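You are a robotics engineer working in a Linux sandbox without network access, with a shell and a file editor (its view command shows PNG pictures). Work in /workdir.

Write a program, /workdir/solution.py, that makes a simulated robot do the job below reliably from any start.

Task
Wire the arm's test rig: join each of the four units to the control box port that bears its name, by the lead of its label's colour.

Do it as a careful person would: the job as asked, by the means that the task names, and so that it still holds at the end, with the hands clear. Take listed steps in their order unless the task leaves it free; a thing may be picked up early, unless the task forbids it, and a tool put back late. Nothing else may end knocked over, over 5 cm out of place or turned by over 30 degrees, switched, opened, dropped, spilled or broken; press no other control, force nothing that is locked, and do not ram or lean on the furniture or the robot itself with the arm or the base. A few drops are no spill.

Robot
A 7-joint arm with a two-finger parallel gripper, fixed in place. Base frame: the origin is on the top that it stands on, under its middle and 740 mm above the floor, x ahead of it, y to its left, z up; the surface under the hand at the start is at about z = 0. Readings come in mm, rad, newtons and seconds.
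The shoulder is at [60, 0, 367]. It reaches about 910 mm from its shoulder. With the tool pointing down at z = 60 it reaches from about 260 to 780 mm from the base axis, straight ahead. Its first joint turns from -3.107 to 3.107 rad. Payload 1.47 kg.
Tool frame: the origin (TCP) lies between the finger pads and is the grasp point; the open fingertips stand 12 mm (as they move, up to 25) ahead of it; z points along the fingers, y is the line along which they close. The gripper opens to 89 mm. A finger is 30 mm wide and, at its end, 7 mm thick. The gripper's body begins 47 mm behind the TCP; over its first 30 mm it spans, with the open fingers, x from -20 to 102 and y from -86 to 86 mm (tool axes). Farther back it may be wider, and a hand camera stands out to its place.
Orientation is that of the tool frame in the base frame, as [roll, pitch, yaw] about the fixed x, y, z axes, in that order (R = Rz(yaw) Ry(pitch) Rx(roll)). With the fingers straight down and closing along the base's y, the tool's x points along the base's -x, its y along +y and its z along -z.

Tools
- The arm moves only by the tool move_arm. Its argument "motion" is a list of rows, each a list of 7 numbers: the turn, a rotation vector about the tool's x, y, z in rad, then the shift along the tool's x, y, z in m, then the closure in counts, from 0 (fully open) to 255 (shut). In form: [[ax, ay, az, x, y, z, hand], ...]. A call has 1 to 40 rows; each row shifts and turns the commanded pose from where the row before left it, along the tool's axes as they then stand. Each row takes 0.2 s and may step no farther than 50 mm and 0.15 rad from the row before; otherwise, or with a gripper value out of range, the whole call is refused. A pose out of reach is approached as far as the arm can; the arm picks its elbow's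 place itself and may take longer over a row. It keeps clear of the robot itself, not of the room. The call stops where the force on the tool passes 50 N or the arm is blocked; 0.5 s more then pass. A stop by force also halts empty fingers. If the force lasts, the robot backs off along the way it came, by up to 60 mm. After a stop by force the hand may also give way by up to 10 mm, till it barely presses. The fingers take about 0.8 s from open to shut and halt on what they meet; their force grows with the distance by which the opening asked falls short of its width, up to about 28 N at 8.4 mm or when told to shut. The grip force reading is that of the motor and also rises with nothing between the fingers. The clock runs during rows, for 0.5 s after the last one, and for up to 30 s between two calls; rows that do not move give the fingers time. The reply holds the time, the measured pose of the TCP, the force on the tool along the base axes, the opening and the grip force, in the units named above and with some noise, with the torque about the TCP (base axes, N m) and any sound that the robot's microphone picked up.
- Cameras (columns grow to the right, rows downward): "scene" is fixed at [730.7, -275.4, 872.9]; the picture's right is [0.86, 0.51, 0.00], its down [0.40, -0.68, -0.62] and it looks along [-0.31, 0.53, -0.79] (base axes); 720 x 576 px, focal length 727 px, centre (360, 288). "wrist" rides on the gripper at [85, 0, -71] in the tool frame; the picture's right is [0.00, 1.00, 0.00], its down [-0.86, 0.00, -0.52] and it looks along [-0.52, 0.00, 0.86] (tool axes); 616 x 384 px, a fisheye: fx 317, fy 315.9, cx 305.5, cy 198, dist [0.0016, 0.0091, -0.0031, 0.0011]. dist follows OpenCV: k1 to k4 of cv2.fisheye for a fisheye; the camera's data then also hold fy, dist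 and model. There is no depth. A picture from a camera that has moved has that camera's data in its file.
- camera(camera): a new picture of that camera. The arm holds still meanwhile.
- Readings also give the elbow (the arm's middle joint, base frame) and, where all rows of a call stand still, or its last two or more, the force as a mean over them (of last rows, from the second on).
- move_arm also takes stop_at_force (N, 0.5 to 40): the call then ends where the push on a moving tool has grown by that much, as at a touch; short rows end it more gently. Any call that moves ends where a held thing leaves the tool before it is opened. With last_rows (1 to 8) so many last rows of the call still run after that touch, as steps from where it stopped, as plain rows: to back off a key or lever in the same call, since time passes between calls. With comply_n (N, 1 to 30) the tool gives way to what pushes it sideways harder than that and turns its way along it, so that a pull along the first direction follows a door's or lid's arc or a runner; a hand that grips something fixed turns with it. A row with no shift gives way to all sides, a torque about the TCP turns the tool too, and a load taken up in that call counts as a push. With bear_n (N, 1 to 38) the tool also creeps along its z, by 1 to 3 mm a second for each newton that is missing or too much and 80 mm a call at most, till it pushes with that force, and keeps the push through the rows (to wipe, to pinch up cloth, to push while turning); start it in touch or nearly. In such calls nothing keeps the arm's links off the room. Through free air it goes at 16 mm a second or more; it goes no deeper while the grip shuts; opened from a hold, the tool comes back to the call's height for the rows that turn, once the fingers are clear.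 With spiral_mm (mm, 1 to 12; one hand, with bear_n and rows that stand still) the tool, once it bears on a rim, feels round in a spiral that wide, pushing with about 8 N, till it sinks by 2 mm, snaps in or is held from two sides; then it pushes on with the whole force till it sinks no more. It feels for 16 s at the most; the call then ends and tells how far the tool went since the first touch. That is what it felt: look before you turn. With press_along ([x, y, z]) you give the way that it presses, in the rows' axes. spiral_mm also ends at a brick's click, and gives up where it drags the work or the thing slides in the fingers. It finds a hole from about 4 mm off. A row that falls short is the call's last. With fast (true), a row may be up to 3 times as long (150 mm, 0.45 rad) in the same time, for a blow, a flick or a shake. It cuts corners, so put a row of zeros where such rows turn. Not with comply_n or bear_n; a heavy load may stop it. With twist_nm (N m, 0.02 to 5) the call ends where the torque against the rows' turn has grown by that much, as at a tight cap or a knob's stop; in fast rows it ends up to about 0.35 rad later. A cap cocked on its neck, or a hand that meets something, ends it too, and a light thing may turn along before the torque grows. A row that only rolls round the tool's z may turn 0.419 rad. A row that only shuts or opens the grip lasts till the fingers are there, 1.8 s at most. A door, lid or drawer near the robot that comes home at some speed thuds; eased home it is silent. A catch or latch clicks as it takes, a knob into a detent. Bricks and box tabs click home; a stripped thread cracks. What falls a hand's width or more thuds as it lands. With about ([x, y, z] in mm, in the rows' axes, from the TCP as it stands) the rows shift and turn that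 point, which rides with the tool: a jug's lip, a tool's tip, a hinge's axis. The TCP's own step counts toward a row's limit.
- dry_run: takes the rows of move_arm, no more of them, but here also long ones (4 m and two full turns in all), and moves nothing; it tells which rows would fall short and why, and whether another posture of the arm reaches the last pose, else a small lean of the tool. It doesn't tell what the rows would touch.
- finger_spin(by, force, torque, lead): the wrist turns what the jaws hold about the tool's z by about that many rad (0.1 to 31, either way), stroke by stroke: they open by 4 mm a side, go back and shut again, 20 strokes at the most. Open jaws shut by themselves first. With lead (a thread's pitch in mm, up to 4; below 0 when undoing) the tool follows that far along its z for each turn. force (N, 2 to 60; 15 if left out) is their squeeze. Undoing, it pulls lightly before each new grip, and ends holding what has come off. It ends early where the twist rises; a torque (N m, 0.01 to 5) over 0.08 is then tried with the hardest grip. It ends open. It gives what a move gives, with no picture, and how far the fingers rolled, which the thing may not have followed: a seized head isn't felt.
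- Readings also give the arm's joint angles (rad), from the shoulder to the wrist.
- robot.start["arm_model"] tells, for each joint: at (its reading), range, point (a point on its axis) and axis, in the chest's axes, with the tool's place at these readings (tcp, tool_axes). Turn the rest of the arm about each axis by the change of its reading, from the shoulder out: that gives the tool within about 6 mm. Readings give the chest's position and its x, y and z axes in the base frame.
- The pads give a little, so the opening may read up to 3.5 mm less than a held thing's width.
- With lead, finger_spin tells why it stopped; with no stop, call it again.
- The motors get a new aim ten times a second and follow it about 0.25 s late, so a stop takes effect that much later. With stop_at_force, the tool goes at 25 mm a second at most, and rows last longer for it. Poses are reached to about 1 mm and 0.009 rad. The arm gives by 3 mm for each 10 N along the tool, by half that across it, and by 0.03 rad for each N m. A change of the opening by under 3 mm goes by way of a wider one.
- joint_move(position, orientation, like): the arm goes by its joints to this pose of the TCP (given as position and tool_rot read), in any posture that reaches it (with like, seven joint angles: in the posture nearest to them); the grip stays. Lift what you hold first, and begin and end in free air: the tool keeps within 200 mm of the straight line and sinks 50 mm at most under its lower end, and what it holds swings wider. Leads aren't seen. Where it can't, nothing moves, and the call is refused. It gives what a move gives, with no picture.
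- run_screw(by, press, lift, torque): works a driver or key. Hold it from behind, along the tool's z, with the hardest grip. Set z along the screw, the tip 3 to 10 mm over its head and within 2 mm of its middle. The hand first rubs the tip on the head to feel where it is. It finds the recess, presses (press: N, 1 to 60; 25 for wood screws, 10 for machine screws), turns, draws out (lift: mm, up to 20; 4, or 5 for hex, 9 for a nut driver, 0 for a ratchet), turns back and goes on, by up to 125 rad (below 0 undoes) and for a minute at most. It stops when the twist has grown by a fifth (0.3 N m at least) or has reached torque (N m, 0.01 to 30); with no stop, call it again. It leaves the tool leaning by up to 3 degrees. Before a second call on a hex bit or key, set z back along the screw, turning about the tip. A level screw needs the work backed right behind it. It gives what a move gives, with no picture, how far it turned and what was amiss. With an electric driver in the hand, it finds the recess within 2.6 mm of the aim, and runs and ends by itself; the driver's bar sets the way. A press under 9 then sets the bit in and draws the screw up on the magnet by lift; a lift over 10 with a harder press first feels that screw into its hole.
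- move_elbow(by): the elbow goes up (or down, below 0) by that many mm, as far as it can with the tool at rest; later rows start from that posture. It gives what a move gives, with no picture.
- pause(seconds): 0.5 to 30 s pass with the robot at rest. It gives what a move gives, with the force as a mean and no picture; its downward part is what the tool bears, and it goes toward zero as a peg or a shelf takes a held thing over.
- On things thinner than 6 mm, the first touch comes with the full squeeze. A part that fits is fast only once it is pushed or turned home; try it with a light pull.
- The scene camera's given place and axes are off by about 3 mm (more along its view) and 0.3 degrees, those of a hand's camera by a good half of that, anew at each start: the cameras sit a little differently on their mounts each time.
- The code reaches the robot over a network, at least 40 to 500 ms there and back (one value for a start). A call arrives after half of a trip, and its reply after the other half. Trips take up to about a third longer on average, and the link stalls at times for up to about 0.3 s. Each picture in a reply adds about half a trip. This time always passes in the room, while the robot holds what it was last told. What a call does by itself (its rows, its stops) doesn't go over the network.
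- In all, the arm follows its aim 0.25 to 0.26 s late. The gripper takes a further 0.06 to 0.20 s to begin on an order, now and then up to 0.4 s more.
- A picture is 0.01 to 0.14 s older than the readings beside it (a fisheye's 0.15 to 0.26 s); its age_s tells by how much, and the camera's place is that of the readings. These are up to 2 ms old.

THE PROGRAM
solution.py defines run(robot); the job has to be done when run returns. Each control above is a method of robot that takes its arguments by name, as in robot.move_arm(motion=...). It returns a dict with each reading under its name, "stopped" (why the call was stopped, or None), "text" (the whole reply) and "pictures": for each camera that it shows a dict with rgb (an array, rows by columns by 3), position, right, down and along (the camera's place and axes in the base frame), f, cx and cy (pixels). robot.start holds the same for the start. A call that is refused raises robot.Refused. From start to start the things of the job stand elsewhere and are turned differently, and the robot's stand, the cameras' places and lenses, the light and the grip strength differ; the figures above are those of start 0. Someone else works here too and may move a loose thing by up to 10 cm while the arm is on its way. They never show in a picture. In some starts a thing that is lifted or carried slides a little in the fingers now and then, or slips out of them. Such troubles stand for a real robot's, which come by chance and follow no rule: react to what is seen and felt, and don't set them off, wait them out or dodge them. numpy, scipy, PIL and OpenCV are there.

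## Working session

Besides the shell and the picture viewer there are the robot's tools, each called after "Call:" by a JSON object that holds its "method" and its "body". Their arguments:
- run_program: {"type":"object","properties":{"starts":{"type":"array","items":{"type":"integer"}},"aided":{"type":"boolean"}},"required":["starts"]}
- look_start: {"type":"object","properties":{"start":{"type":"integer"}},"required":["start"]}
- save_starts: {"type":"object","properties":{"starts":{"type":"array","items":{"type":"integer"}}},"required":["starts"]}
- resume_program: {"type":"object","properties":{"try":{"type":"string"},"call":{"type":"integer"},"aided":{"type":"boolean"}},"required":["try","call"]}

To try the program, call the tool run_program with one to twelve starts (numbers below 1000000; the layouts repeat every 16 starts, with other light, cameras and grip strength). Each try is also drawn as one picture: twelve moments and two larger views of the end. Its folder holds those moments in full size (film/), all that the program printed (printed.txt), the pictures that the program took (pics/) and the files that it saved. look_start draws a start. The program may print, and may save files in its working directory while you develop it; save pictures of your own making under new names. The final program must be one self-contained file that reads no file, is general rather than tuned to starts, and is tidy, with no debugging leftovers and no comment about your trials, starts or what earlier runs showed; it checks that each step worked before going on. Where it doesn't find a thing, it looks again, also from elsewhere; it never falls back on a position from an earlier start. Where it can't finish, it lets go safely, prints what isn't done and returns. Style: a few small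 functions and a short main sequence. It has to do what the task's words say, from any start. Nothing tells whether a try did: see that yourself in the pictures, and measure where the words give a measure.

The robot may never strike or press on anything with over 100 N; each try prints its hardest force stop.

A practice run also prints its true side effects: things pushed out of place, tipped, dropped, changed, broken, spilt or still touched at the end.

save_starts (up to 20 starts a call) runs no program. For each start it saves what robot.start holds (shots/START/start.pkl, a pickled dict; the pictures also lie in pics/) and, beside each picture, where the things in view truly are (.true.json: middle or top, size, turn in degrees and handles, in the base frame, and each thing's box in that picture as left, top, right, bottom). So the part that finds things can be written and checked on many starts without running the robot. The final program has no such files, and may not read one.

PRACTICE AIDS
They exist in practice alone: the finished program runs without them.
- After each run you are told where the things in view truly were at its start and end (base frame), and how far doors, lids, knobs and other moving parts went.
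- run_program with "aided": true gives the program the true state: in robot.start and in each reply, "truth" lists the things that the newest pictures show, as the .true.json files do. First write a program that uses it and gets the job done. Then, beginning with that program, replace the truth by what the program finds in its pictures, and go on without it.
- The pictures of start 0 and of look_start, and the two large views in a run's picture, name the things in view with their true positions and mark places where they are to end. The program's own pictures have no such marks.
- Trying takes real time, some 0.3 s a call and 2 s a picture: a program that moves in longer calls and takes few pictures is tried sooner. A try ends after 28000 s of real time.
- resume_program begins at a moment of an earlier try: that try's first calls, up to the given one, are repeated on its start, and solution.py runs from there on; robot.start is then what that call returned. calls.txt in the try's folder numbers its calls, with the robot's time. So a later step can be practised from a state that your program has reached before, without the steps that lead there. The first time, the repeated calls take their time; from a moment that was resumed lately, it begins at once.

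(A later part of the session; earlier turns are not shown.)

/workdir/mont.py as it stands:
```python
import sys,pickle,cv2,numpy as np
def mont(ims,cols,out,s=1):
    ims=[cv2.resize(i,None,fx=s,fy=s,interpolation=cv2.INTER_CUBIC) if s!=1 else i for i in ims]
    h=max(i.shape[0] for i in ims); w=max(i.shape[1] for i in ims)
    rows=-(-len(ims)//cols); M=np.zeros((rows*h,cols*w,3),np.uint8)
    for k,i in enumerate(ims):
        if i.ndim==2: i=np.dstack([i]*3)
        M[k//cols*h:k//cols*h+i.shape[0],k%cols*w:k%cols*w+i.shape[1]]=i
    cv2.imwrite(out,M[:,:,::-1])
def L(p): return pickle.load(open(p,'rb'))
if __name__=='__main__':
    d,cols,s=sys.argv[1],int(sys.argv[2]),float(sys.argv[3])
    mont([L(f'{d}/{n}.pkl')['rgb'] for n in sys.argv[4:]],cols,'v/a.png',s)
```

Call:
{"method": "run_program", "body": {"starts": [80004,96006,112014,128015,144011,160007,176010,192003,208002,224006,240027,256014]}}

```text
start 80004: the program ran to its end; ended at 613 s after 363 calls; force stops 0; side effects: none; picture: runs/031_start80004/film.png
truly, at the start (base frame, mm): red lead middle [383.0, 100.0, 4.0]; red plug middle [327.0, 210.0, 8.0], turned 7.0 degrees; red plug middle [417.0, 215.0, 8.0], turned 5.0 degrees; blue lead middle [257.0, 111.0, 3.0]; blue plug middle [181.0, 203.0, 8.0], turned 17.0 degrees; blue plug middle [267.0, 230.0, 8.0], turned 17.0 degrees; yellow lead middle [734.0, 165.0, 3.0]; yellow plug middle [787.0, 274.0, 8.0], turned -4.0 degrees; yellow plug middle [697.0, 280.0, 8.0], turned -4.0 degrees; green lead middle [401.0, 152.0, 3.0]; green plug middle [461.0, 257.0, 8.0], turned -7.0 degrees; green plug middle [372.0, 268.0, 8.0], turned -8.0 degrees
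truly, at the end (base frame, mm): red lead middle [312.0, 225.0, 24.0]; red plug middle [195.0, 322.0, 45.0], turned 0.0 degrees; red plug middle [428.0, 322.0, 45.0], turned 0.0 degrees; blue lead middle [336.0, 213.0, 22.0]; blue plug middle [285.0, 321.0, 45.0], turned 0.0 degrees; blue plug middle [384.0, 321.0, 45.0], turned 0.0 degrees; yellow lead middle [564.0, 213.0, 22.0]; yellow plug middle [615.0, 323.0, 45.0], turned 0.0 degrees; yellow plug middle [516.0, 323.0, 45.0], turned 0.0 degrees; green lead middle [589.0, 226.0, 21.0]; green plug middle [705.0, 322.0, 45.0], turned 0.0 degrees; green plug middle [472.0, 322.0, 45.0], turned 0.0 degrees
truly, parts that move: left wardrobe door turns from 0 (shut) to 100 (open) degrees: 0 at the start, 0 to 0 on the way, 0 at the end
All four leads are plugged in.

start 96006: the program ran to its end; ended at 648 s after 332 calls; force stops 0; side effects: none; picture: runs/031_start96006/film.png
truly, at the start (base frame, mm): red lead middle [54.0, -422.0, 4.0]; red plug middle [127.0, -325.0, 8.0], turned -59.0 degrees; red plug middle [173.0, -403.0, 8.0], turned -59.0 degrees; blue lead middle [75.0, -221.0, 3.0]; blue plug middle [189.0, -185.0, 8.0], turned -95.0 degrees; blue plug middle [182.0, -275.0, 8.0], turned -95.0 degrees; yellow lead middle [-40.0, -688.0, 3.0]; yellow plug middle [76.0, -722.0, 8.0], turned -84.0 degrees; yellow plug middle [68.0, -632.0, 8.0], turned -84.0 degrees; green lead middle [73.0, -534.0, 5.0]; green plug middle [197.0, -553.0, 8.0], turned -56.0 degrees; green plug middle [147.0, -479.0, 8.0], turned -56.0 degrees
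truly, at the end (base frame, mm): red lead middle [130.0, -330.0, 26.0]; red plug middle [222.0, -196.0, 45.0], turned -88.0 degrees; red plug middle [222.0, -428.0, 45.0], turned -89.0 degrees; blue lead middle [114.0, -342.0, 22.0]; blue plug middle [220.0, -285.0, 45.0], turned -90.0 degrees; yellow lead middle [113.0, -565.0, 25.0]; yellow plug middle [223.0, -615.0, 45.0], turned -90.0 degrees; yellow plug middle [223.0, -516.0, 45.0], turned -90.0 degrees; green lead middle [156.0, -550.0, 37.0]; green plug middle [222.0, -705.0, 45.0], turned -91.0 degrees; green plug middle [222.0, -472.0, 45.0], turned -90.0 degrees
All four leads are plugged in.

start 112014: the program ran to its end; ended at 502 s after 314 calls; force stops 0; side effects: none; picture: runs/031_start112014/film.png
truly, at the start (base frame, mm): red lead middle [382.0, -70.0, 3.0]; red plug middle [404.0, 49.0, 8.0], turned -32.0 degrees; red plug middle [480.0, 1.0, 8.0], turned -32.0 degrees; blue lead middle [255.0, -68.0, 4.0]; blue plug middle [323.0, 31.0, 8.0], turned -56.0 degrees; blue plug middle [372.0, -44.0, 8.0], turned -57.0 degrees; yellow lead middle [486.0, -373.0, 3.0]; yellow plug middle [597.0, -324.0, 8.0], turned -44.0 degrees; yellow plug middle [533.0, -261.0, 8.0], turned -44.0 degrees; green lead middle [455.0, -184.0, 3.0]; green plug middle [575.0, -199.0, 8.0], turned -75.0 degrees; green plug middle [552.0, -112.0, 8.0], turned -75.0 degrees
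truly, at the end (base frame, mm): red lead middle [380.0, 10.0, 22.0]; red plug middle [366.0, 161.0, 45.0], turned -45.0 degrees; red plug middle [531.0, -4.0, 45.0], turned -45.0 degrees; blue lead middle [388.0, -16.0, 23.0]; blue plug middle [428.0, 96.0, 45.0], turned -45.0 degrees; blue plug middle [498.0, 26.0, 45.0], turned -45.0 degrees; yellow lead middle [550.0, -177.0, 23.0]; yellow plug middle [663.0, -136.0, 45.0], turned -45.0 degrees; green lead middle [576.0, -186.0, 21.0]; green plug middle [727.0, -200.0, 45.0], turned -45.0 degrees; green plug middle [562.0, -35.0, 45.0], turned -45.0 degrees
All four leads are plugged in.

start 128015: the program ran to its end; ended at 521 s after 318 calls; force stops 0; side effects: none; picture: runs/031_start128015/film.png
truly, at the start (base frame, mm): red lead middle [435.0, 140.0, 3.0]; red plug middle [336.0, 208.0, 8.0], turned 34.0 degrees; red plug middle [411.0, 259.0, 8.0], turned 34.0 degrees; blue lead middle [283.0, 116.0, 3.0]; blue plug middle [191.0, 193.0, 8.0], turned 28.0 degrees; blue plug middle [271.0, 235.0, 8.0], turned 28.0 degrees; yellow lead middle [702.0, 136.0, 3.0]; yellow plug middle [740.0, 251.0, 8.0], turned 3.0 degrees; yellow plug middle [651.0, 246.0, 8.0], turned 3.0 degrees; green lead middle [528.0, 163.0, 5.0]; green plug middle [598.0, 261.0, 8.0], turned -15.0 degrees; green plug middle [510.0, 284.0, 8.0], turned -14.0 degrees
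truly, at the end (base frame, mm): red lead middle [311.0, 225.0, 24.0]; red plug middle [195.0, 322.0, 45.0], turned 0.0 degrees; red plug middle [428.0, 322.0, 45.0], turned 0.0 degrees; blue lead middle [336.0, 213.0, 22.0]; blue plug middle [285.0, 321.0, 45.0], turned 0.0 degrees; blue plug middle [384.0, 321.0, 45.0], turned 0.0 degrees; yellow lead middle [564.0, 214.0, 22.0]; yellow plug middle [615.0, 323.0, 45.0], turned 0.0 degrees; yellow plug middle [516.0, 323.0, 45.0], turned 0.0 degrees; green lead middle [588.0, 225.0, 24.0]; green plug middle [705.0, 322.0, 45.0], turned -1.0 degrees; green plug middle [472.0, 322.0, 45.0], turned 0.0 degrees
All four leads are plugged in.

start 144011: the program ran to its end; ended at 691 s after 412 calls; force stops 0; side effects: none; picture: runs/031_start144011/film.png
truly, at the start (base frame, mm): red lead middle [426.0, -6.0, 3.0]; red plug middle [355.0, 92.0, 8.0], turned 14.0 degrees; red plug middle [442.0, 114.0, 8.0], turned 14.0 degrees; blue lead middle [239.0, -45.0, 3.0]; blue plug middle [178.0, 58.0, 8.0], turned 9.0 degrees; blue plug middle [267.0, 72.0, 8.0], turned 9.0 degrees; yellow lead middle [642.0, 34.0, 3.0]; yellow plug middle [716.0, 131.0, 8.0], turned -15.0 degrees; yellow plug middle [629.0, 154.0, 8.0], turned -16.0 degrees; green lead middle [584.0, 68.0, 4.0]; green plug middle [574.0, 188.0, 8.0], turned 25.0 degrees; green plug middle [495.0, 150.0, 8.0], turned 26.0 degrees
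truly, at the end (base frame, mm): red lead middle [312.0, 125.0, 22.0]; red plug middle [195.0, 222.0, 45.0], turned 0.0 degrees; red plug middle [428.0, 222.0, 45.0], turned 0.0 degrees; blue lead middle [336.0, 113.0, 22.0]; blue plug middle [285.0, 220.0, 44.0], turned 0.0 degrees; blue plug middle [384.0, 221.0, 45.0], turned 0.0 degrees; yellow lead middle [567.0, 113.0, 23.0]; yellow plug middle [615.0, 223.0, 45.0], turned 0.0 degrees; green lead middle [586.0, 126.0, 19.0]; green plug middle [705.0, 222.0, 45.0], turned 0.0 degrees; green plug middle [472.0, 222.0, 45.0], turned 0.0 degrees
truly, parts that move: left wardrobe door turns from 0 (shut) to 100 (open) degrees: 0 at the start, 0 to 0 on the way, 0 at the end
All four leads are plugged in.

start 160007: the program ran to its end; ended at 677 s after 390 calls; force stops 0; side effects: none; picture: runs/031_start160007/film.png
truly, at the start (base frame, mm): red lead middle [313.0, 150.0, 4.0]; red plug middle [338.0, 273.0, 8.0], turned -35.0 degrees; red plug middle [412.0, 213.0, 8.0], turned -30.0 degrees; blue lead middle [284.0, 128.0, 3.0]; blue plug middle [187.0, 197.0, 8.0], turned 35.0 degrees; blue plug middle [262.0, 247.0, 8.0], turned 28.0 degrees; yellow lead middle [595.0, 78.0, 3.0]; yellow plug middle [692.0, 150.0, 8.0], turned -32.0 degrees; yellow plug middle [616.0, 197.0, 8.0], turned -32.0 degrees; green lead middle [559.0, 179.0, 8.0]; green plug middle [599.0, 293.0, 8.0], turned 3.0 degrees; green plug middle [510.0, 287.0, 8.0], turned 3.0 degrees
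truly, at the end (base frame, mm): red lead middle [313.0, 226.0, 21.0]; red plug middle [195.0, 322.0, 45.0], turned 0.0 degrees; red plug middle [428.0, 322.0, 45.0], turned 0.0 degrees; blue lead middle [328.0, 213.0, 23.0]; blue plug middle [285.0, 321.0, 45.0], turned 0.0 degrees; yellow lead middle [564.0, 213.0, 23.0]; yellow plug middle [615.0, 323.0, 45.0], turned 0.0 degrees; yellow plug middle [516.0, 323.0, 45.0], turned 0.0 degrees; green lead middle [588.0, 226.0, 24.0]; green plug middle [705.0, 322.0, 45.0], turned 0.0 degrees; green plug middle [472.0, 322.0, 45.0], turned 0.0 degrees
All four leads are plugged in.

start 176010: the program ran to its end; ended at 647 s after 353 calls; force stops 0; side effects: none; picture: runs/031_start176010/film.png
truly, at the start (base frame, mm): red lead middle [475.0, 84.0, 5.0]; red plug middle [433.0, 197.0, 8.0], turned -3.0 degrees; red plug middle [523.0, 195.0, 8.0], turned -1.0 degrees; blue lead middle [235.0, 153.0, 3.0]; blue plug middle [206.0, 269.0, 8.0], turned -8.0 degrees; blue plug middle [296.0, 255.0, 8.0], turned -8.0 degrees; yellow lead middle [607.0, 124.0, 4.0]; yellow plug middle [709.0, 190.0, 8.0], turned -35.0 degrees; yellow plug middle [635.0, 242.0, 8.0], turned -35.0 degrees; green lead middle [552.0, 163.0, 4.0]; green plug middle [581.0, 280.0, 8.0], turned 7.0 degrees; green plug middle [492.0, 268.0, 8.0], turned 7.0 degrees
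truly, at the end (base frame, mm): red lead middle [312.0, 225.0, 23.0]; red plug middle [195.0, 322.0, 45.0], turned 0.0 degrees; red plug middle [428.0, 322.0, 45.0], turned 0.0 degrees; blue lead middle [322.0, 218.0, 22.0]; blue plug middle [285.0, 321.0, 45.0], turned 0.0 degrees; blue plug middle [384.0, 321.0, 45.0], turned 0.0 degrees; yellow lead middle [563.0, 214.0, 22.0]; yellow plug middle [615.0, 323.0, 45.0], turned 0.0 degrees; yellow plug middle [516.0, 323.0, 45.0], turned 0.0 degrees; green lead middle [587.0, 225.0, 22.0]; green plug middle [705.0, 322.0, 45.0], turned 0.0 degrees; green plug middle [472.0, 322.0, 45.0], turned 0.0 degrees
All four leads are plugged in.

start 192003: the program ran to its end; ended at 610 s after 370 calls; force stops 0; side effects: none; picture: runs/031_start192003/film.png
truly, at the start (base frame, mm): red lead middle [338.0, 149.0, 4.0]; red plug middle [356.0, 269.0, 8.0], turned -32.0 degrees; red plug middle [434.0, 222.0, 8.0], turned -31.0 degrees; blue lead middle [287.0, 157.0, 4.0]; blue plug middle [210.0, 250.0, 8.0], turned 17.0 degrees; blue plug middle [298.0, 275.0, 8.0], turned 18.0 degrees; yellow lead middle [632.0, 95.0, 3.0]; yellow plug middle [729.0, 167.0, 8.0], turned -32.0 degrees; yellow plug middle [653.0, 215.0, 8.0], turned -32.0 degrees; green lead middle [514.0, 122.0, 3.0]; green plug middle [581.0, 225.0, 8.0], turned -12.0 degrees; green plug middle [492.0, 240.0, 8.0], turned -10.0 degrees
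truly, at the end (base frame, mm): red lead middle [312.0, 225.0, 22.0]; red plug middle [195.0, 322.0, 45.0], turned 0.0 degrees; red plug middle [428.0, 322.0, 45.0], turned 0.0 degrees; blue lead middle [329.0, 215.0, 23.0]; blue plug middle [285.0, 321.0, 45.0], turned 0.0 degrees; yellow lead middle [564.0, 213.0, 23.0]; yellow plug middle [615.0, 323.0, 45.0], turned -1.0 degrees; green lead middle [588.0, 226.0, 22.0]; green plug middle [705.0, 322.0, 45.0], turned 0.0 degrees; green plug middle [472.0, 322.0, 45.0], turned 0.0 degrees
truly, parts that move: left wardrobe door turns from 0 (shut) to 100 (open) degrees: 0 at the start, 0 to 0 on the way, 0 at the end
All four leads are plugged in.

start 208002: the program ran to its end; ended at 709 s after 432 calls; force stops 0; side effects: none; picture: runs/031_start208002/film.png
truly, at the start (base frame, mm): red lead middle [437.0, 153.0, 3.0]; red plug middle [354.0, 242.0, 8.0], turned 21.0 degrees; red plug middle [438.0, 274.0, 8.0], turned 21.0 degrees; blue lead middle [228.0, 94.0, 3.0]; blue plug middle [153.0, 187.0, 8.0], turned 17.0 degrees; blue plug middle [239.0, 213.0, 8.0], turned 17.0 degrees; yellow lead middle [758.0, 150.0, 3.0]; yellow plug middle [735.0, 269.0, 8.0], turned 33.0 degrees; yellow plug middle [659.0, 221.0, 8.0], turned 33.0 degrees; green lead middle [574.0, 116.0, 3.0]; green plug middle [601.0, 234.0, 8.0], turned 9.0 degrees; green plug middle [512.0, 220.0, 8.0], turned 9.0 degrees
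truly, at the end (base frame, mm): red lead middle [312.0, 226.0, 22.0]; red plug middle [195.0, 322.0, 45.0], turned 0.0 degrees; red plug middle [428.0, 322.0, 45.0], turned 0.0 degrees; blue lead middle [334.0, 214.0, 23.0]; blue plug middle [285.0, 321.0, 45.0], turned 0.0 degrees; blue plug middle [384.0, 321.0, 45.0], turned 0.0 degrees; yellow lead middle [581.0, 218.0, 22.0]; yellow plug middle [615.0, 323.0, 45.0], turned 0.0 degrees; yellow plug middle [516.0, 323.0, 45.0], turned -1.0 degrees; green lead middle [589.0, 225.0, 20.0]; green plug middle [705.0, 322.0, 45.0], turned 0.0 degrees; green plug middle [472.0, 322.0, 45.0], turned 0.0 degrees
truly, parts that move: left wardrobe door turns from 0 (shut) to 100 (open) degrees: 0 at the start, 0 to 0 on the way, 0 at the end
Setback: the yellow cable could not be drawn.
All four leads are plugged in.

start 224006: the program ran to its end; ended at 554 s after 348 calls; force stops 0; side effects: none; picture: runs/031_start224006/film.png
truly, at the start (base frame, mm): red lead middle [54.0, -422.0, 4.0]; red plug middle [127.0, -325.0, 8.0], turned -59.0 degrees; red plug middle [173.0, -403.0, 8.0], turned -59.0 degrees; blue lead middle [75.0, -221.0, 3.0]; blue plug middle [189.0, -185.0, 8.0], turned -95.0 degrees; blue plug middle [182.0, -275.0, 8.0], turned -95.0 degrees; yellow lead middle [-40.0, -688.0, 3.0]; yellow plug middle [76.0, -722.0, 8.0], turned -84.0 degrees; yellow plug middle [68.0, -632.0, 8.0], turned -84.0 degrees; green lead middle [73.0, -534.0, 5.0]; green plug middle [197.0, -553.0, 8.0], turned -56.0 degrees; green plug middle [147.0, -479.0, 8.0], turned -56.0 degrees
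truly, at the end (base frame, mm): red lead middle [131.0, -330.0, 26.0]; red plug middle [222.0, -195.0, 45.0], turned -89.0 degrees; red plug middle [222.0, -428.0, 45.0], turned -90.0 degrees; blue lead middle [114.0, -343.0, 22.0]; blue plug middle [221.0, -285.0, 45.0], turned -90.0 degrees; blue plug middle [221.0, -384.0, 45.0], turned -90.0 degrees; yellow lead middle [113.0, -565.0, 25.0]; yellow plug middle [223.0, -615.0, 45.0], turned -90.0 degrees; yellow plug middle [223.0, -516.0, 45.0], turned -90.0 degrees; green lead middle [156.0, -550.0, 37.0]; green plug middle [222.0, -705.0, 45.0], turned -91.0 degrees; green plug middle [222.0, -472.0, 45.0], turned -90.0 degrees
All four leads are plugged in.

start 240027: the program ran to its end; ended at 644 s after 383 calls; force stops 0; side effects: none; picture: runs/031_start240027/film.png
truly, at the start (base frame, mm): red lead middle [426.0, -6.0, 3.0]; red plug middle [355.0, 92.0, 8.0], turned 14.0 degrees; red plug middle [442.0, 114.0, 8.0], turned 14.0 degrees; blue lead middle [239.0, -45.0, 3.0]; blue plug middle [178.0, 58.0, 8.0], turned 9.0 degrees; blue plug middle [267.0, 72.0, 8.0], turned 9.0 degrees; yellow lead middle [642.0, 34.0, 3.0]; yellow plug middle [716.0, 131.0, 8.0], turned -15.0 degrees; yellow plug middle [629.0, 154.0, 8.0], turned -16.0 degrees; green lead middle [584.0, 68.0, 4.0]; green plug middle [574.0, 188.0, 8.0], turned 25.0 degrees; green plug middle [495.0, 150.0, 8.0], turned 26.0 degrees
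truly, at the end (base frame, mm): red lead middle [311.0, 125.0, 22.0]; red plug middle [195.0, 222.0, 45.0], turned 0.0 degrees; red plug middle [428.0, 222.0, 45.0], turned 0.0 degrees; blue lead middle [335.0, 113.0, 23.0]; blue plug middle [285.0, 221.0, 45.0], turned 0.0 degrees; blue plug middle [384.0, 221.0, 45.0], turned 0.0 degrees; yellow lead middle [568.0, 114.0, 23.0]; yellow plug middle [615.0, 223.0, 45.0], turned 0.0 degrees; yellow plug middle [516.0, 223.0, 45.0], turned 0.0 degrees; green lead middle [586.0, 126.0, 19.0]; green plug middle [705.0, 222.0, 45.0], turned -1.0 degrees; green plug middle [472.0, 222.0, 45.0], turned 0.0 degrees
truly, parts that move: left wardrobe door turns from 0 (shut) to 100 (open) degrees: 0 at the start, 0 to 0 on the way, 0 at the end
All four leads are plugged in.

start 256014: the program ran to its end; ended at 557 s after 350 calls; force stops 0; side effects: none; picture: runs/031_start256014/film.png
truly, at the start (base frame, mm): red lead middle [382.0, -70.0, 3.0]; red plug middle [404.0, 49.0, 8.0], turned -32.0 degrees; red plug middle [480.0, 1.0, 8.0], turned -32.0 degrees; blue lead middle [255.0, -68.0, 4.0]; blue plug middle [323.0, 31.0, 8.0], turned -56.0 degrees; blue plug middle [372.0, -44.0, 8.0], turned -57.0 degrees; yellow lead middle [486.0, -373.0, 3.0]; yellow plug middle [597.0, -324.0, 8.0], turned -44.0 degrees; yellow plug middle [533.0, -261.0, 8.0], turned -44.0 degrees; green lead middle [455.0, -184.0, 3.0]; green plug middle [575.0, -199.0, 8.0], turned -75.0 degrees; green plug middle [552.0, -112.0, 8.0], turned -75.0 degrees
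truly, at the end (base frame, mm): red lead middle [380.0, 9.0, 22.0]; red plug middle [366.0, 161.0, 45.0], turned -44.0 degrees; red plug middle [530.0, -4.0, 45.0], turned -45.0 degrees; blue lead middle [389.0, -17.0, 23.0]; blue plug middle [428.0, 96.0, 45.0], turned -45.0 degrees; blue plug middle [498.0, 26.0, 45.0], turned -45.0 degrees; yellow lead middle [550.0, -177.0, 23.0]; yellow plug middle [663.0, -136.0, 45.0], turned -45.0 degrees; yellow plug middle [593.0, -66.0, 45.0], turned -45.0 degrees; green lead middle [576.0, -186.0, 22.0]; green plug middle [727.0, -200.0, 45.0], turned -45.0 degrees; green plug middle [562.0, -35.0, 45.0], turned -45.0 degrees
All four leads are plugged in.
```

```bash
cd /workdir && ls && wc -l src/*.py && cat build.py && ls tries 2>/dev/null | tail -30; cat ls.sh dv.py
```

```text
base.py
build.py
crop.py
dv.py
e1.py
e2.py
e3.py
e4.py
ed.py
lg.sh
lib0.py
log.txt
ls.sh
mont.py
pics
runs
shots
sol.py
solution.py
src
src_014
src_018
src_024
src_026
src_029
src_031
start0
t1.py
t10.py
t11.py
t2.py
t3.py
t4.py
t5.py
t6.py
t7.py
t8.py
t9.py
v
x1.py
x2.py
x3.py
x4.py
x5.py
x6.py
x7.py
   81 src/a_head.py
   59 src/b_pic.py
  124 src/c_rig.py
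  147 src/cc_plugs.py
  125 src/d_arm.py
   57 src/dd_bench.py
   58 src/e_survey.py
  373 src/f_act.py
 1024 total
import sys,glob
parts=[open(f).read() for f in sorted(glob.glob('src/*.py'))]
s=''.join(parts)
if sys.argv[1]=='final':
    s=''.join(l for l in s.splitlines(True) if '# DEV' not in l).rstrip()+'\n'
else:
    s+='\nimport pickle\nnp.set_printoptions(suppress=True,linewidth=200,precision=2,legacy="1.25")\n_LOG=open("log.txt","w")\ndef log(*a): print(*a,file=_LOG,flush=True)\nimport builtins\ndef print(*a,**k):\n    builtins.print(*a,**k)\n    if "file" not in k: builtins.print(*a,file=_LOG,flush=True)\n'
    open('sol.py','w').write(s)
    if sys.argv[1]!='dev': s+=open(sys.argv[1]).read()
open('solution.py','w').write(s)
#!/bin/bash
grep -v "      fit\|      start\|      look\|   stopped stopped in row [0-9]*: the force on the tool changed\|dry every\|   down\|crowding 0 \|   aim\|^holes\|^tints\|^unfolded\|   hold 0\|pushed 17 -\?[01]\.[0-9] snap\|seat [a-z]* -\?[012]\.[05] 0\.[6-9]\|seat [a-z]* [-0-9.]* -0\.\|held 0\.[6-9][0-9]* \[[^]]*\] -\?[01]\.[0-9]\|shut 1[56]\.[0-9] \|probe 1[23]\.\|^fit" $(find runs/$1 -name log.txt | head -1) | cut -c1-${2:-190}
import glob,json,cv2,numpy as np,os
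from mont import mont
def pics(run,cam='wrist'):
    out={}
    for f in sorted(glob.glob(f'runs/{run}/pics/*_{cam}.png')):
        d=json.load(open(f[:-4]+'.json')); d['rgb']=cv2.imread(f)[:,:,::-1].copy(); out[int(os.path.basename(f).split('_')[0])]=d
    return out
def show(run,idx,cols=3,s=1,gain=None,out='v/a.png'):
    P=pics(run); ims=[]
    for i in idx:
        im=P[i]['rgb']; im=np.clip(im*(gain or 150/np.percentile(im,80)),0,255).astype(np.uint8); cv2.putText(im,str(i),(5,20),0,.7,(255,255,255),2); ims.append(im)
    mont(ims,cols,out,s)
if __name__=='__main__':
    import sys
    show(sys.argv[1],list(map(int,sys.argv[4:])),int(sys.argv[2]),float(sys.argv[3]))
```

```bash
cd /workdir && cat src/a_head.py src/b_pic.py src/c_rig.py
```

```text
"""Wire the test rig: plug each coloured lead into its unit and into the port of the same name.

The hand's camera measures the sockets and reads their labels. Then each plug is looked at closely,
gripped by its sides and pushed home till it snaps; one that lies under another lead or out of
reach is first drawn into the open by its cable. Lengths are in mm and angles in rad.
"""
from contextlib import suppress
from dataclasses import dataclass

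import cv2
import numpy as np
from scipy import ndimage
from scipy.optimize import least_squares, linear_sum_assignment
from scipy.spatial.transform import Rotation

AHEAD, UP = np.array([1.0, 0.0, 0.0]), np.array([0.0, 0.0, 1.0])

# Each colour's offset from the table's colour, in r, g, b shares.
COLOURS = {"red": (0.27, -0.135, -0.135), "blue": (-0.18, -0.085, 0.265),
           "yellow": (0.125, 0.06, -0.185), "green": (-0.115, 0.17, -0.055)}

# The rig: heights of sockets and labels on its front.
SOCKET_Z, LABEL_Z = 45.0, 64.0

# A plug's body (length, width, height), the boot behind it and the longest metal tip.
BODY = np.array([28.0, 16.0, 15.0])
BOOT, TIP = 10.0, 14.0
CABLE_SPAN = 350.0      # how far apart two places on a lead's ends may be taken
SEATED = 3.6            # the gap that shows between a plug that is home and the front, at most

FORCE_SEARCH = False  # DEV
VIEWPOINTS = ((0, 0), (0, 70), (120, 0), (-120, 0))     # over the table: to the left, farther back
FINGER_ROW = 238        # the open fingers show below this row of the hand's picture
OPENING = 25.0          # of the fingers round a plug or a cable

# How well an outline has to fit: where a plug is expected, anywhere else, and straight in a socket.
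FAINT, SURE, STRAIGHT = 0.35, 0.45, 0.62


class Failed(Exception):
    """A step that could not be done."""


@dataclass
class Pose:
    position: np.ndarray
    axes: np.ndarray

    def shifted(self, by):
        return Pose(self.position + by, self.axes)

    def at_least(self, z):
        return self.shifted(UP * max(0.0, z - self.position[2]))

    def apply(self, points):
        return self.position + np.asarray(points, float) @ self.axes.T

    def then(self, local):
        return Pose(self.apply(local.position), self.axes @ local.axes)

    def inverse(self):
        return Pose(-self.position @ self.axes, self.axes.T)


def flat_pose(position, heading):
    """A level pose; its axes: ahead, left, up."""
    return Pose(np.array(position, float), Rotation.from_euler("z", heading).as_matrix())


def heading_of(vector):
    return float(np.arctan2(vector[1], vector[0]))


def wrap(angle):
    return (angle + np.pi) % (2 * np.pi) - np.pi


def grid(*axes):
    return np.stack(np.meshgrid(*axes, indexing="ij"), -1)


# ---------------------------------------------------------------- pictures

class Picture:
    """A picture with its camera's geometry and the strength of each lead colour per pixel."""

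    def __init__(self, data):
        self.rgb = np.asarray(data["rgb"], np.float32)
        self.grey = self.rgb.mean(2)
        self.given = Pose(np.array(data["position"], float),
                          np.column_stack([data["right"], data["down"], data["along"]]))
        self.pose = self.given
        self.focal = np.array([data["f"], data.get("fy", data["f"])])
        self.centre = np.array([data["cx"], data["cy"]])
        self.dist = data["dist"] if data.get("model") == "fisheye" else None
        self.colour = self._colours()

    def _colours(self):
        table = np.median(self.rgb[self.grey >= np.median(self.grey)], axis=0)
        light = cv2.GaussianBlur(self.rgb, (0, 0), 0.6) / table.astype(np.float32) + 0.03
        shares = light / light.sum(2, keepdims=True)
        around = ndimage.median_filter(shares[4::8, 4::8], (19, 19, 1))
        offset = shares - cv2.resize(around, shares.shape[1::-1])
        hues = np.array(list(COLOURS.values()), np.float32)
        size = np.linalg.norm(hues, axis=1)
        along = offset @ (hues.T / size)
        pure = along > 0.85 * np.linalg.norm(offset, axis=2, keepdims=True)
        strength = np.minimum(along / size, 1) * pure
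        return {name: np.ascontiguousarray(strength[..., i]) for i, name in enumerate(COLOURS)}

    def others(self, colour):
        return np.max([layer for name, layer in self.colour.items() if name != colour], axis=0)

    def _bend(self, angle):
        return 1 + sum(k * angle ** (2 * i + 2) for i, k in enumerate(self.dist))

    def project(self, points, pose=None):
        local = (pose or self.pose).inverse().apply(points)
        side, depth = local[..., :2], local[..., 2:]
        if self.dist is None:
            return self.centre + self.focal * side / np.maximum(depth, 1e-3)
        radius = np.linalg.norm(side, axis=-1, keepdims=True) + 1e-9
        angle = np.minimum(np.arctan2(radius, depth), 1.5)
        return self.centre + self.focal * side / radius * angle * self._bend(angle)

    def at_height(self, pixel, z):
        """Where a pixel's ray meets the level z."""
        side = (np.asarray(pixel, float) - self.centre) / self.focal
        if self.dist is not None:
            radius = np.linalg.norm(side) + 1e-9
            side = side / radius * np.tan(radius / self._bend(radius))
        ray = self.pose.axes @ np.append(side, 1.0)
        return self.pose.position + ray * (z - self.pose.position[2]) / min(ray[2], -1e-3)

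    def sample(self, layer, points, outside=0.0):
        """A layer's values where the given points of the room appear."""
        pixels = np.clip(self.project(points), -99, 9999)
        return ndimage.map_coordinates(layer, [pixels[..., 1], pixels[..., 0]], order=1, cval=outside)


# ---------------------------------------------------------------- finding the rig

@dataclass(eq=False)
class Socket:
    pose: Pose              # at the hole's mouth; axes: inward, left, up
    flat: bool              # takes a flat plug, which has to be level
    colour: str = None      # of the lead that belongs in it
    filled: bool = False
    tries: int = 0          # how often a plug was to be brought to it


def row_through(points, seen_from):
    """The pose of the upright front through the points: on the table under their middle, facing in."""
    flat = np.array(points)[:, :2]
    middle = (flat.min(0) + flat.max(0)) / 2
    normal = np.linalg.svd(flat - flat.mean(0))[2][1]
    middle += normal * ((flat.mean(0) - middle) @ normal)
    return flat_pose([*middle, 0], heading_of(normal * np.sign((middle - seen_from[:2]) @ normal)))


def label_score(pic, name, place, heading):
    """How much a place looks like a unit's front: coloured label, light plate, dark foot."""
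    def patch(layer, lefts, heights):
        front = flat_pose([*place[:2], 0], heading)
        return pic.sample(layer, front.apply(grid([0], lefts, heights)), np.nan)

    plate = patch(pic.grey, [-21, -16, -11, 11, 16, 21], [33, 39, 45, 51])
    foot = patch(pic.grey, [-22, -11, 0, 11, 22], [8, 14, 21])
    label = patch(pic.colour[name], np.linspace(-17, 17, 9), [60, 62, 64, 66, 68])
    light, dark = np.percentile(plate, 15), np.percentile(foot, 80)
    return np.nan_to_num((light - dark) / (light + dark + 1) * min(1.0, label.mean() / 0.35))


def find_row(pic):
    """The rig's front, from three or four of the units' labels; or None."""
    labels = []
    for name, strength in pic.colour.items():
        mask = cv2.morphologyEx(np.uint8(strength > 0.3), cv2.MORPH_CLOSE, np.ones((5, 5), np.uint8))
        _, _, stats, centres = cv2.connectedComponentsWithStats(mask)
        places = [pic.at_height(c, LABEL_Z) for c, s in zip(centres[1:], stats[1:]) if 25 < s[4] < 3000]
        tries = [(label_score(pic, name, p, heading_of(p - pic.pose.position) + turn), tuple(p))
                 for p in places if np.linalg.norm(p) < 1200 for turn in np.arange(-1.2, 1.3, 0.15)]
        score, place = max(tries, default=(0, None))
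        if score > 0.3:
            labels.append(place)
    if len(labels) < 3:
        return None
    row = row_through(labels, pic.pose.position)
    return row if np.abs(row.inverse().apply(labels)[:, 0]).max() < 20 else None


def find_holes(pic, row):
    """Dark holes in the light plates: their places along the row, their pixels and areas."""
    local = grid([0], np.arange(-400, 400, 1 / 3), np.arange(27, 63, 1 / 3))[0]
    front = pic.sample(pic.grey, row.apply(local))
    depth = 1 - front / (ndimage.grey_closing(front, (54, 1)) + 1)
    blobs, count = ndimage.label(depth > 0.35)
    holes = []
    for blob in range(1, count + 1):
        points = local[blobs == blob]
        centre, area = points.mean(0), len(points) / 9
        sight = row.inverse().apply(pic.pose.position) - centre
        if not (8 < area < 190 and abs(centre[2] - SOCKET_Z) < 10 and abs(sight[1]) < 1.25 * abs(sight[0])):
            continue
        rim = [(0, y, z) for y in (-11, -5, 0, 5, 11) for z in (-13, -8, 0, 8) if z or abs(y) > 5]
        light = pic.sample(pic.grey, row.apply(centre + rim)).min()
        if light > 1.4 * pic.sample(pic.grey, row.apply([centre, centre - 30 * UP]), np.inf).max():
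            holes.append((centre[1], pic.project(row.apply(centre)), area))
    return holes


def place_sockets(pics, row):
    """Fit the sockets' places and the camera's mounting error to the holes in several pictures."""
    seen = sorted(((*hole, pic) for pic in pics for hole in find_holes(pic, row)), key=lambda h: h[0])
    groups = np.split(np.arange(len(seen)), np.flatnonzero(np.diff([h[0] for h in seen]) > 15) + 1)
    groups = [[seen[i] for i in group] for group in groups if len(group) > 1]
    log("holes", [[round(h[0], 1) for h in g] for g in groups], len(seen))  # DEV
    if len(groups) != 2 * len(COLOURS):
        raise Failed(f"{len(groups)} sockets were found")

    def unpack(x):
        places = np.column_stack([x[6:].reshape(-1, 2), np.full(len(groups), SOCKET_Z)])
        return Pose(x[:3], Rotation.from_rotvec(x[3:6] / 500).as_matrix()), places

    def misfit(x):
        error, places = unpack(x)
        pixels = [pic.project(place, pic.given.then(error)) - pixel
                  for place, group in zip(places, groups) for _, pixel, _, pic in group]
        return np.concatenate([np.ravel(pixels) / 0.25, x[:6] / 1.7])

    guess = [row.apply([0, group[0][0], 0])[:2] for group in groups]
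    fit = least_squares(misfit, np.append(np.zeros(6), guess), loss="soft_l1")
    error, places = unpack(fit.x)
    row = row_through(places, pics[0].pose.position)
    log("fit", fit.x[:6].round(2), "rms", (np.sqrt(np.mean(fit.fun[:-6] ** 2)) * .25).round(2), row.position.round(1), np.degrees(heading_of(row.axes[:, 0])).round(2), row.inverse().apply(places)[:, :2].round(1).tolist(), [round(np.median([h[2] for h in g])) for g in groups])  # DEV
    sockets = [Socket(Pose(place, row.axes), np.median([h[2] for h in group]) > 80)
               for place, group in zip(places, groups)]
    return row, sockets, error


def read_label(pics, socket):
    """The lettering above a socket, normalised, and the strength of each colour behind it."""
    points = socket.pose.apply(grid([0], np.arange(-18.5, 18.6, 0.5), np.arange(14, 24.1, 0.5))[0])
    pic = max(pics, key=lambda p: np.ptp(p.project(points)[..., 0]) * (p.project(points)[..., 1].max() < FINGER_ROW))
    text = pic.sample(pic.grey, points).astype(float)
    text = ndimage.gaussian_filter(text, 1) - ndimage.gaussian_filter(text, 8)
    tints = [np.percentile(pic.sample(layer, points), 70) for layer in pic.colour.values()]
    return text / np.linalg.norm(text), tints


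def assign_colours(pics, sockets):
    """Give each unit's socket its label's colour, and each port that of the unit of the same name."""
    texts, tints = zip(*(read_label(pics, socket) for socket in sockets))
    units, colours = linear_sum_assignment(tints, maximize=True)
    ports = [i for i in range(len(sockets)) if i not in units]
    likeness = np.array([[max(abs(np.sum(texts[u] * np.roll(texts[p], k, 0))) for k in range(-3, 4))
                          * (sockets[u].flat == sockets[p].flat) for p in ports] for u in units])
    log("tints", np.round(tints, 2).max(1), units, colours, "likeness", likeness.round(2).tolist())  # DEV
    for u, p in zip(*linear_sum_assignment(likeness, maximize=True)):
        if likeness[u, p] < 0.5 or tints[units[u]][colours[u]] < 0.25:
            raise Failed("the labels could not be read")
        sockets[units[u]].colour = sockets[ports[p]].colour = list(COLOURS)[colours[u]]
```

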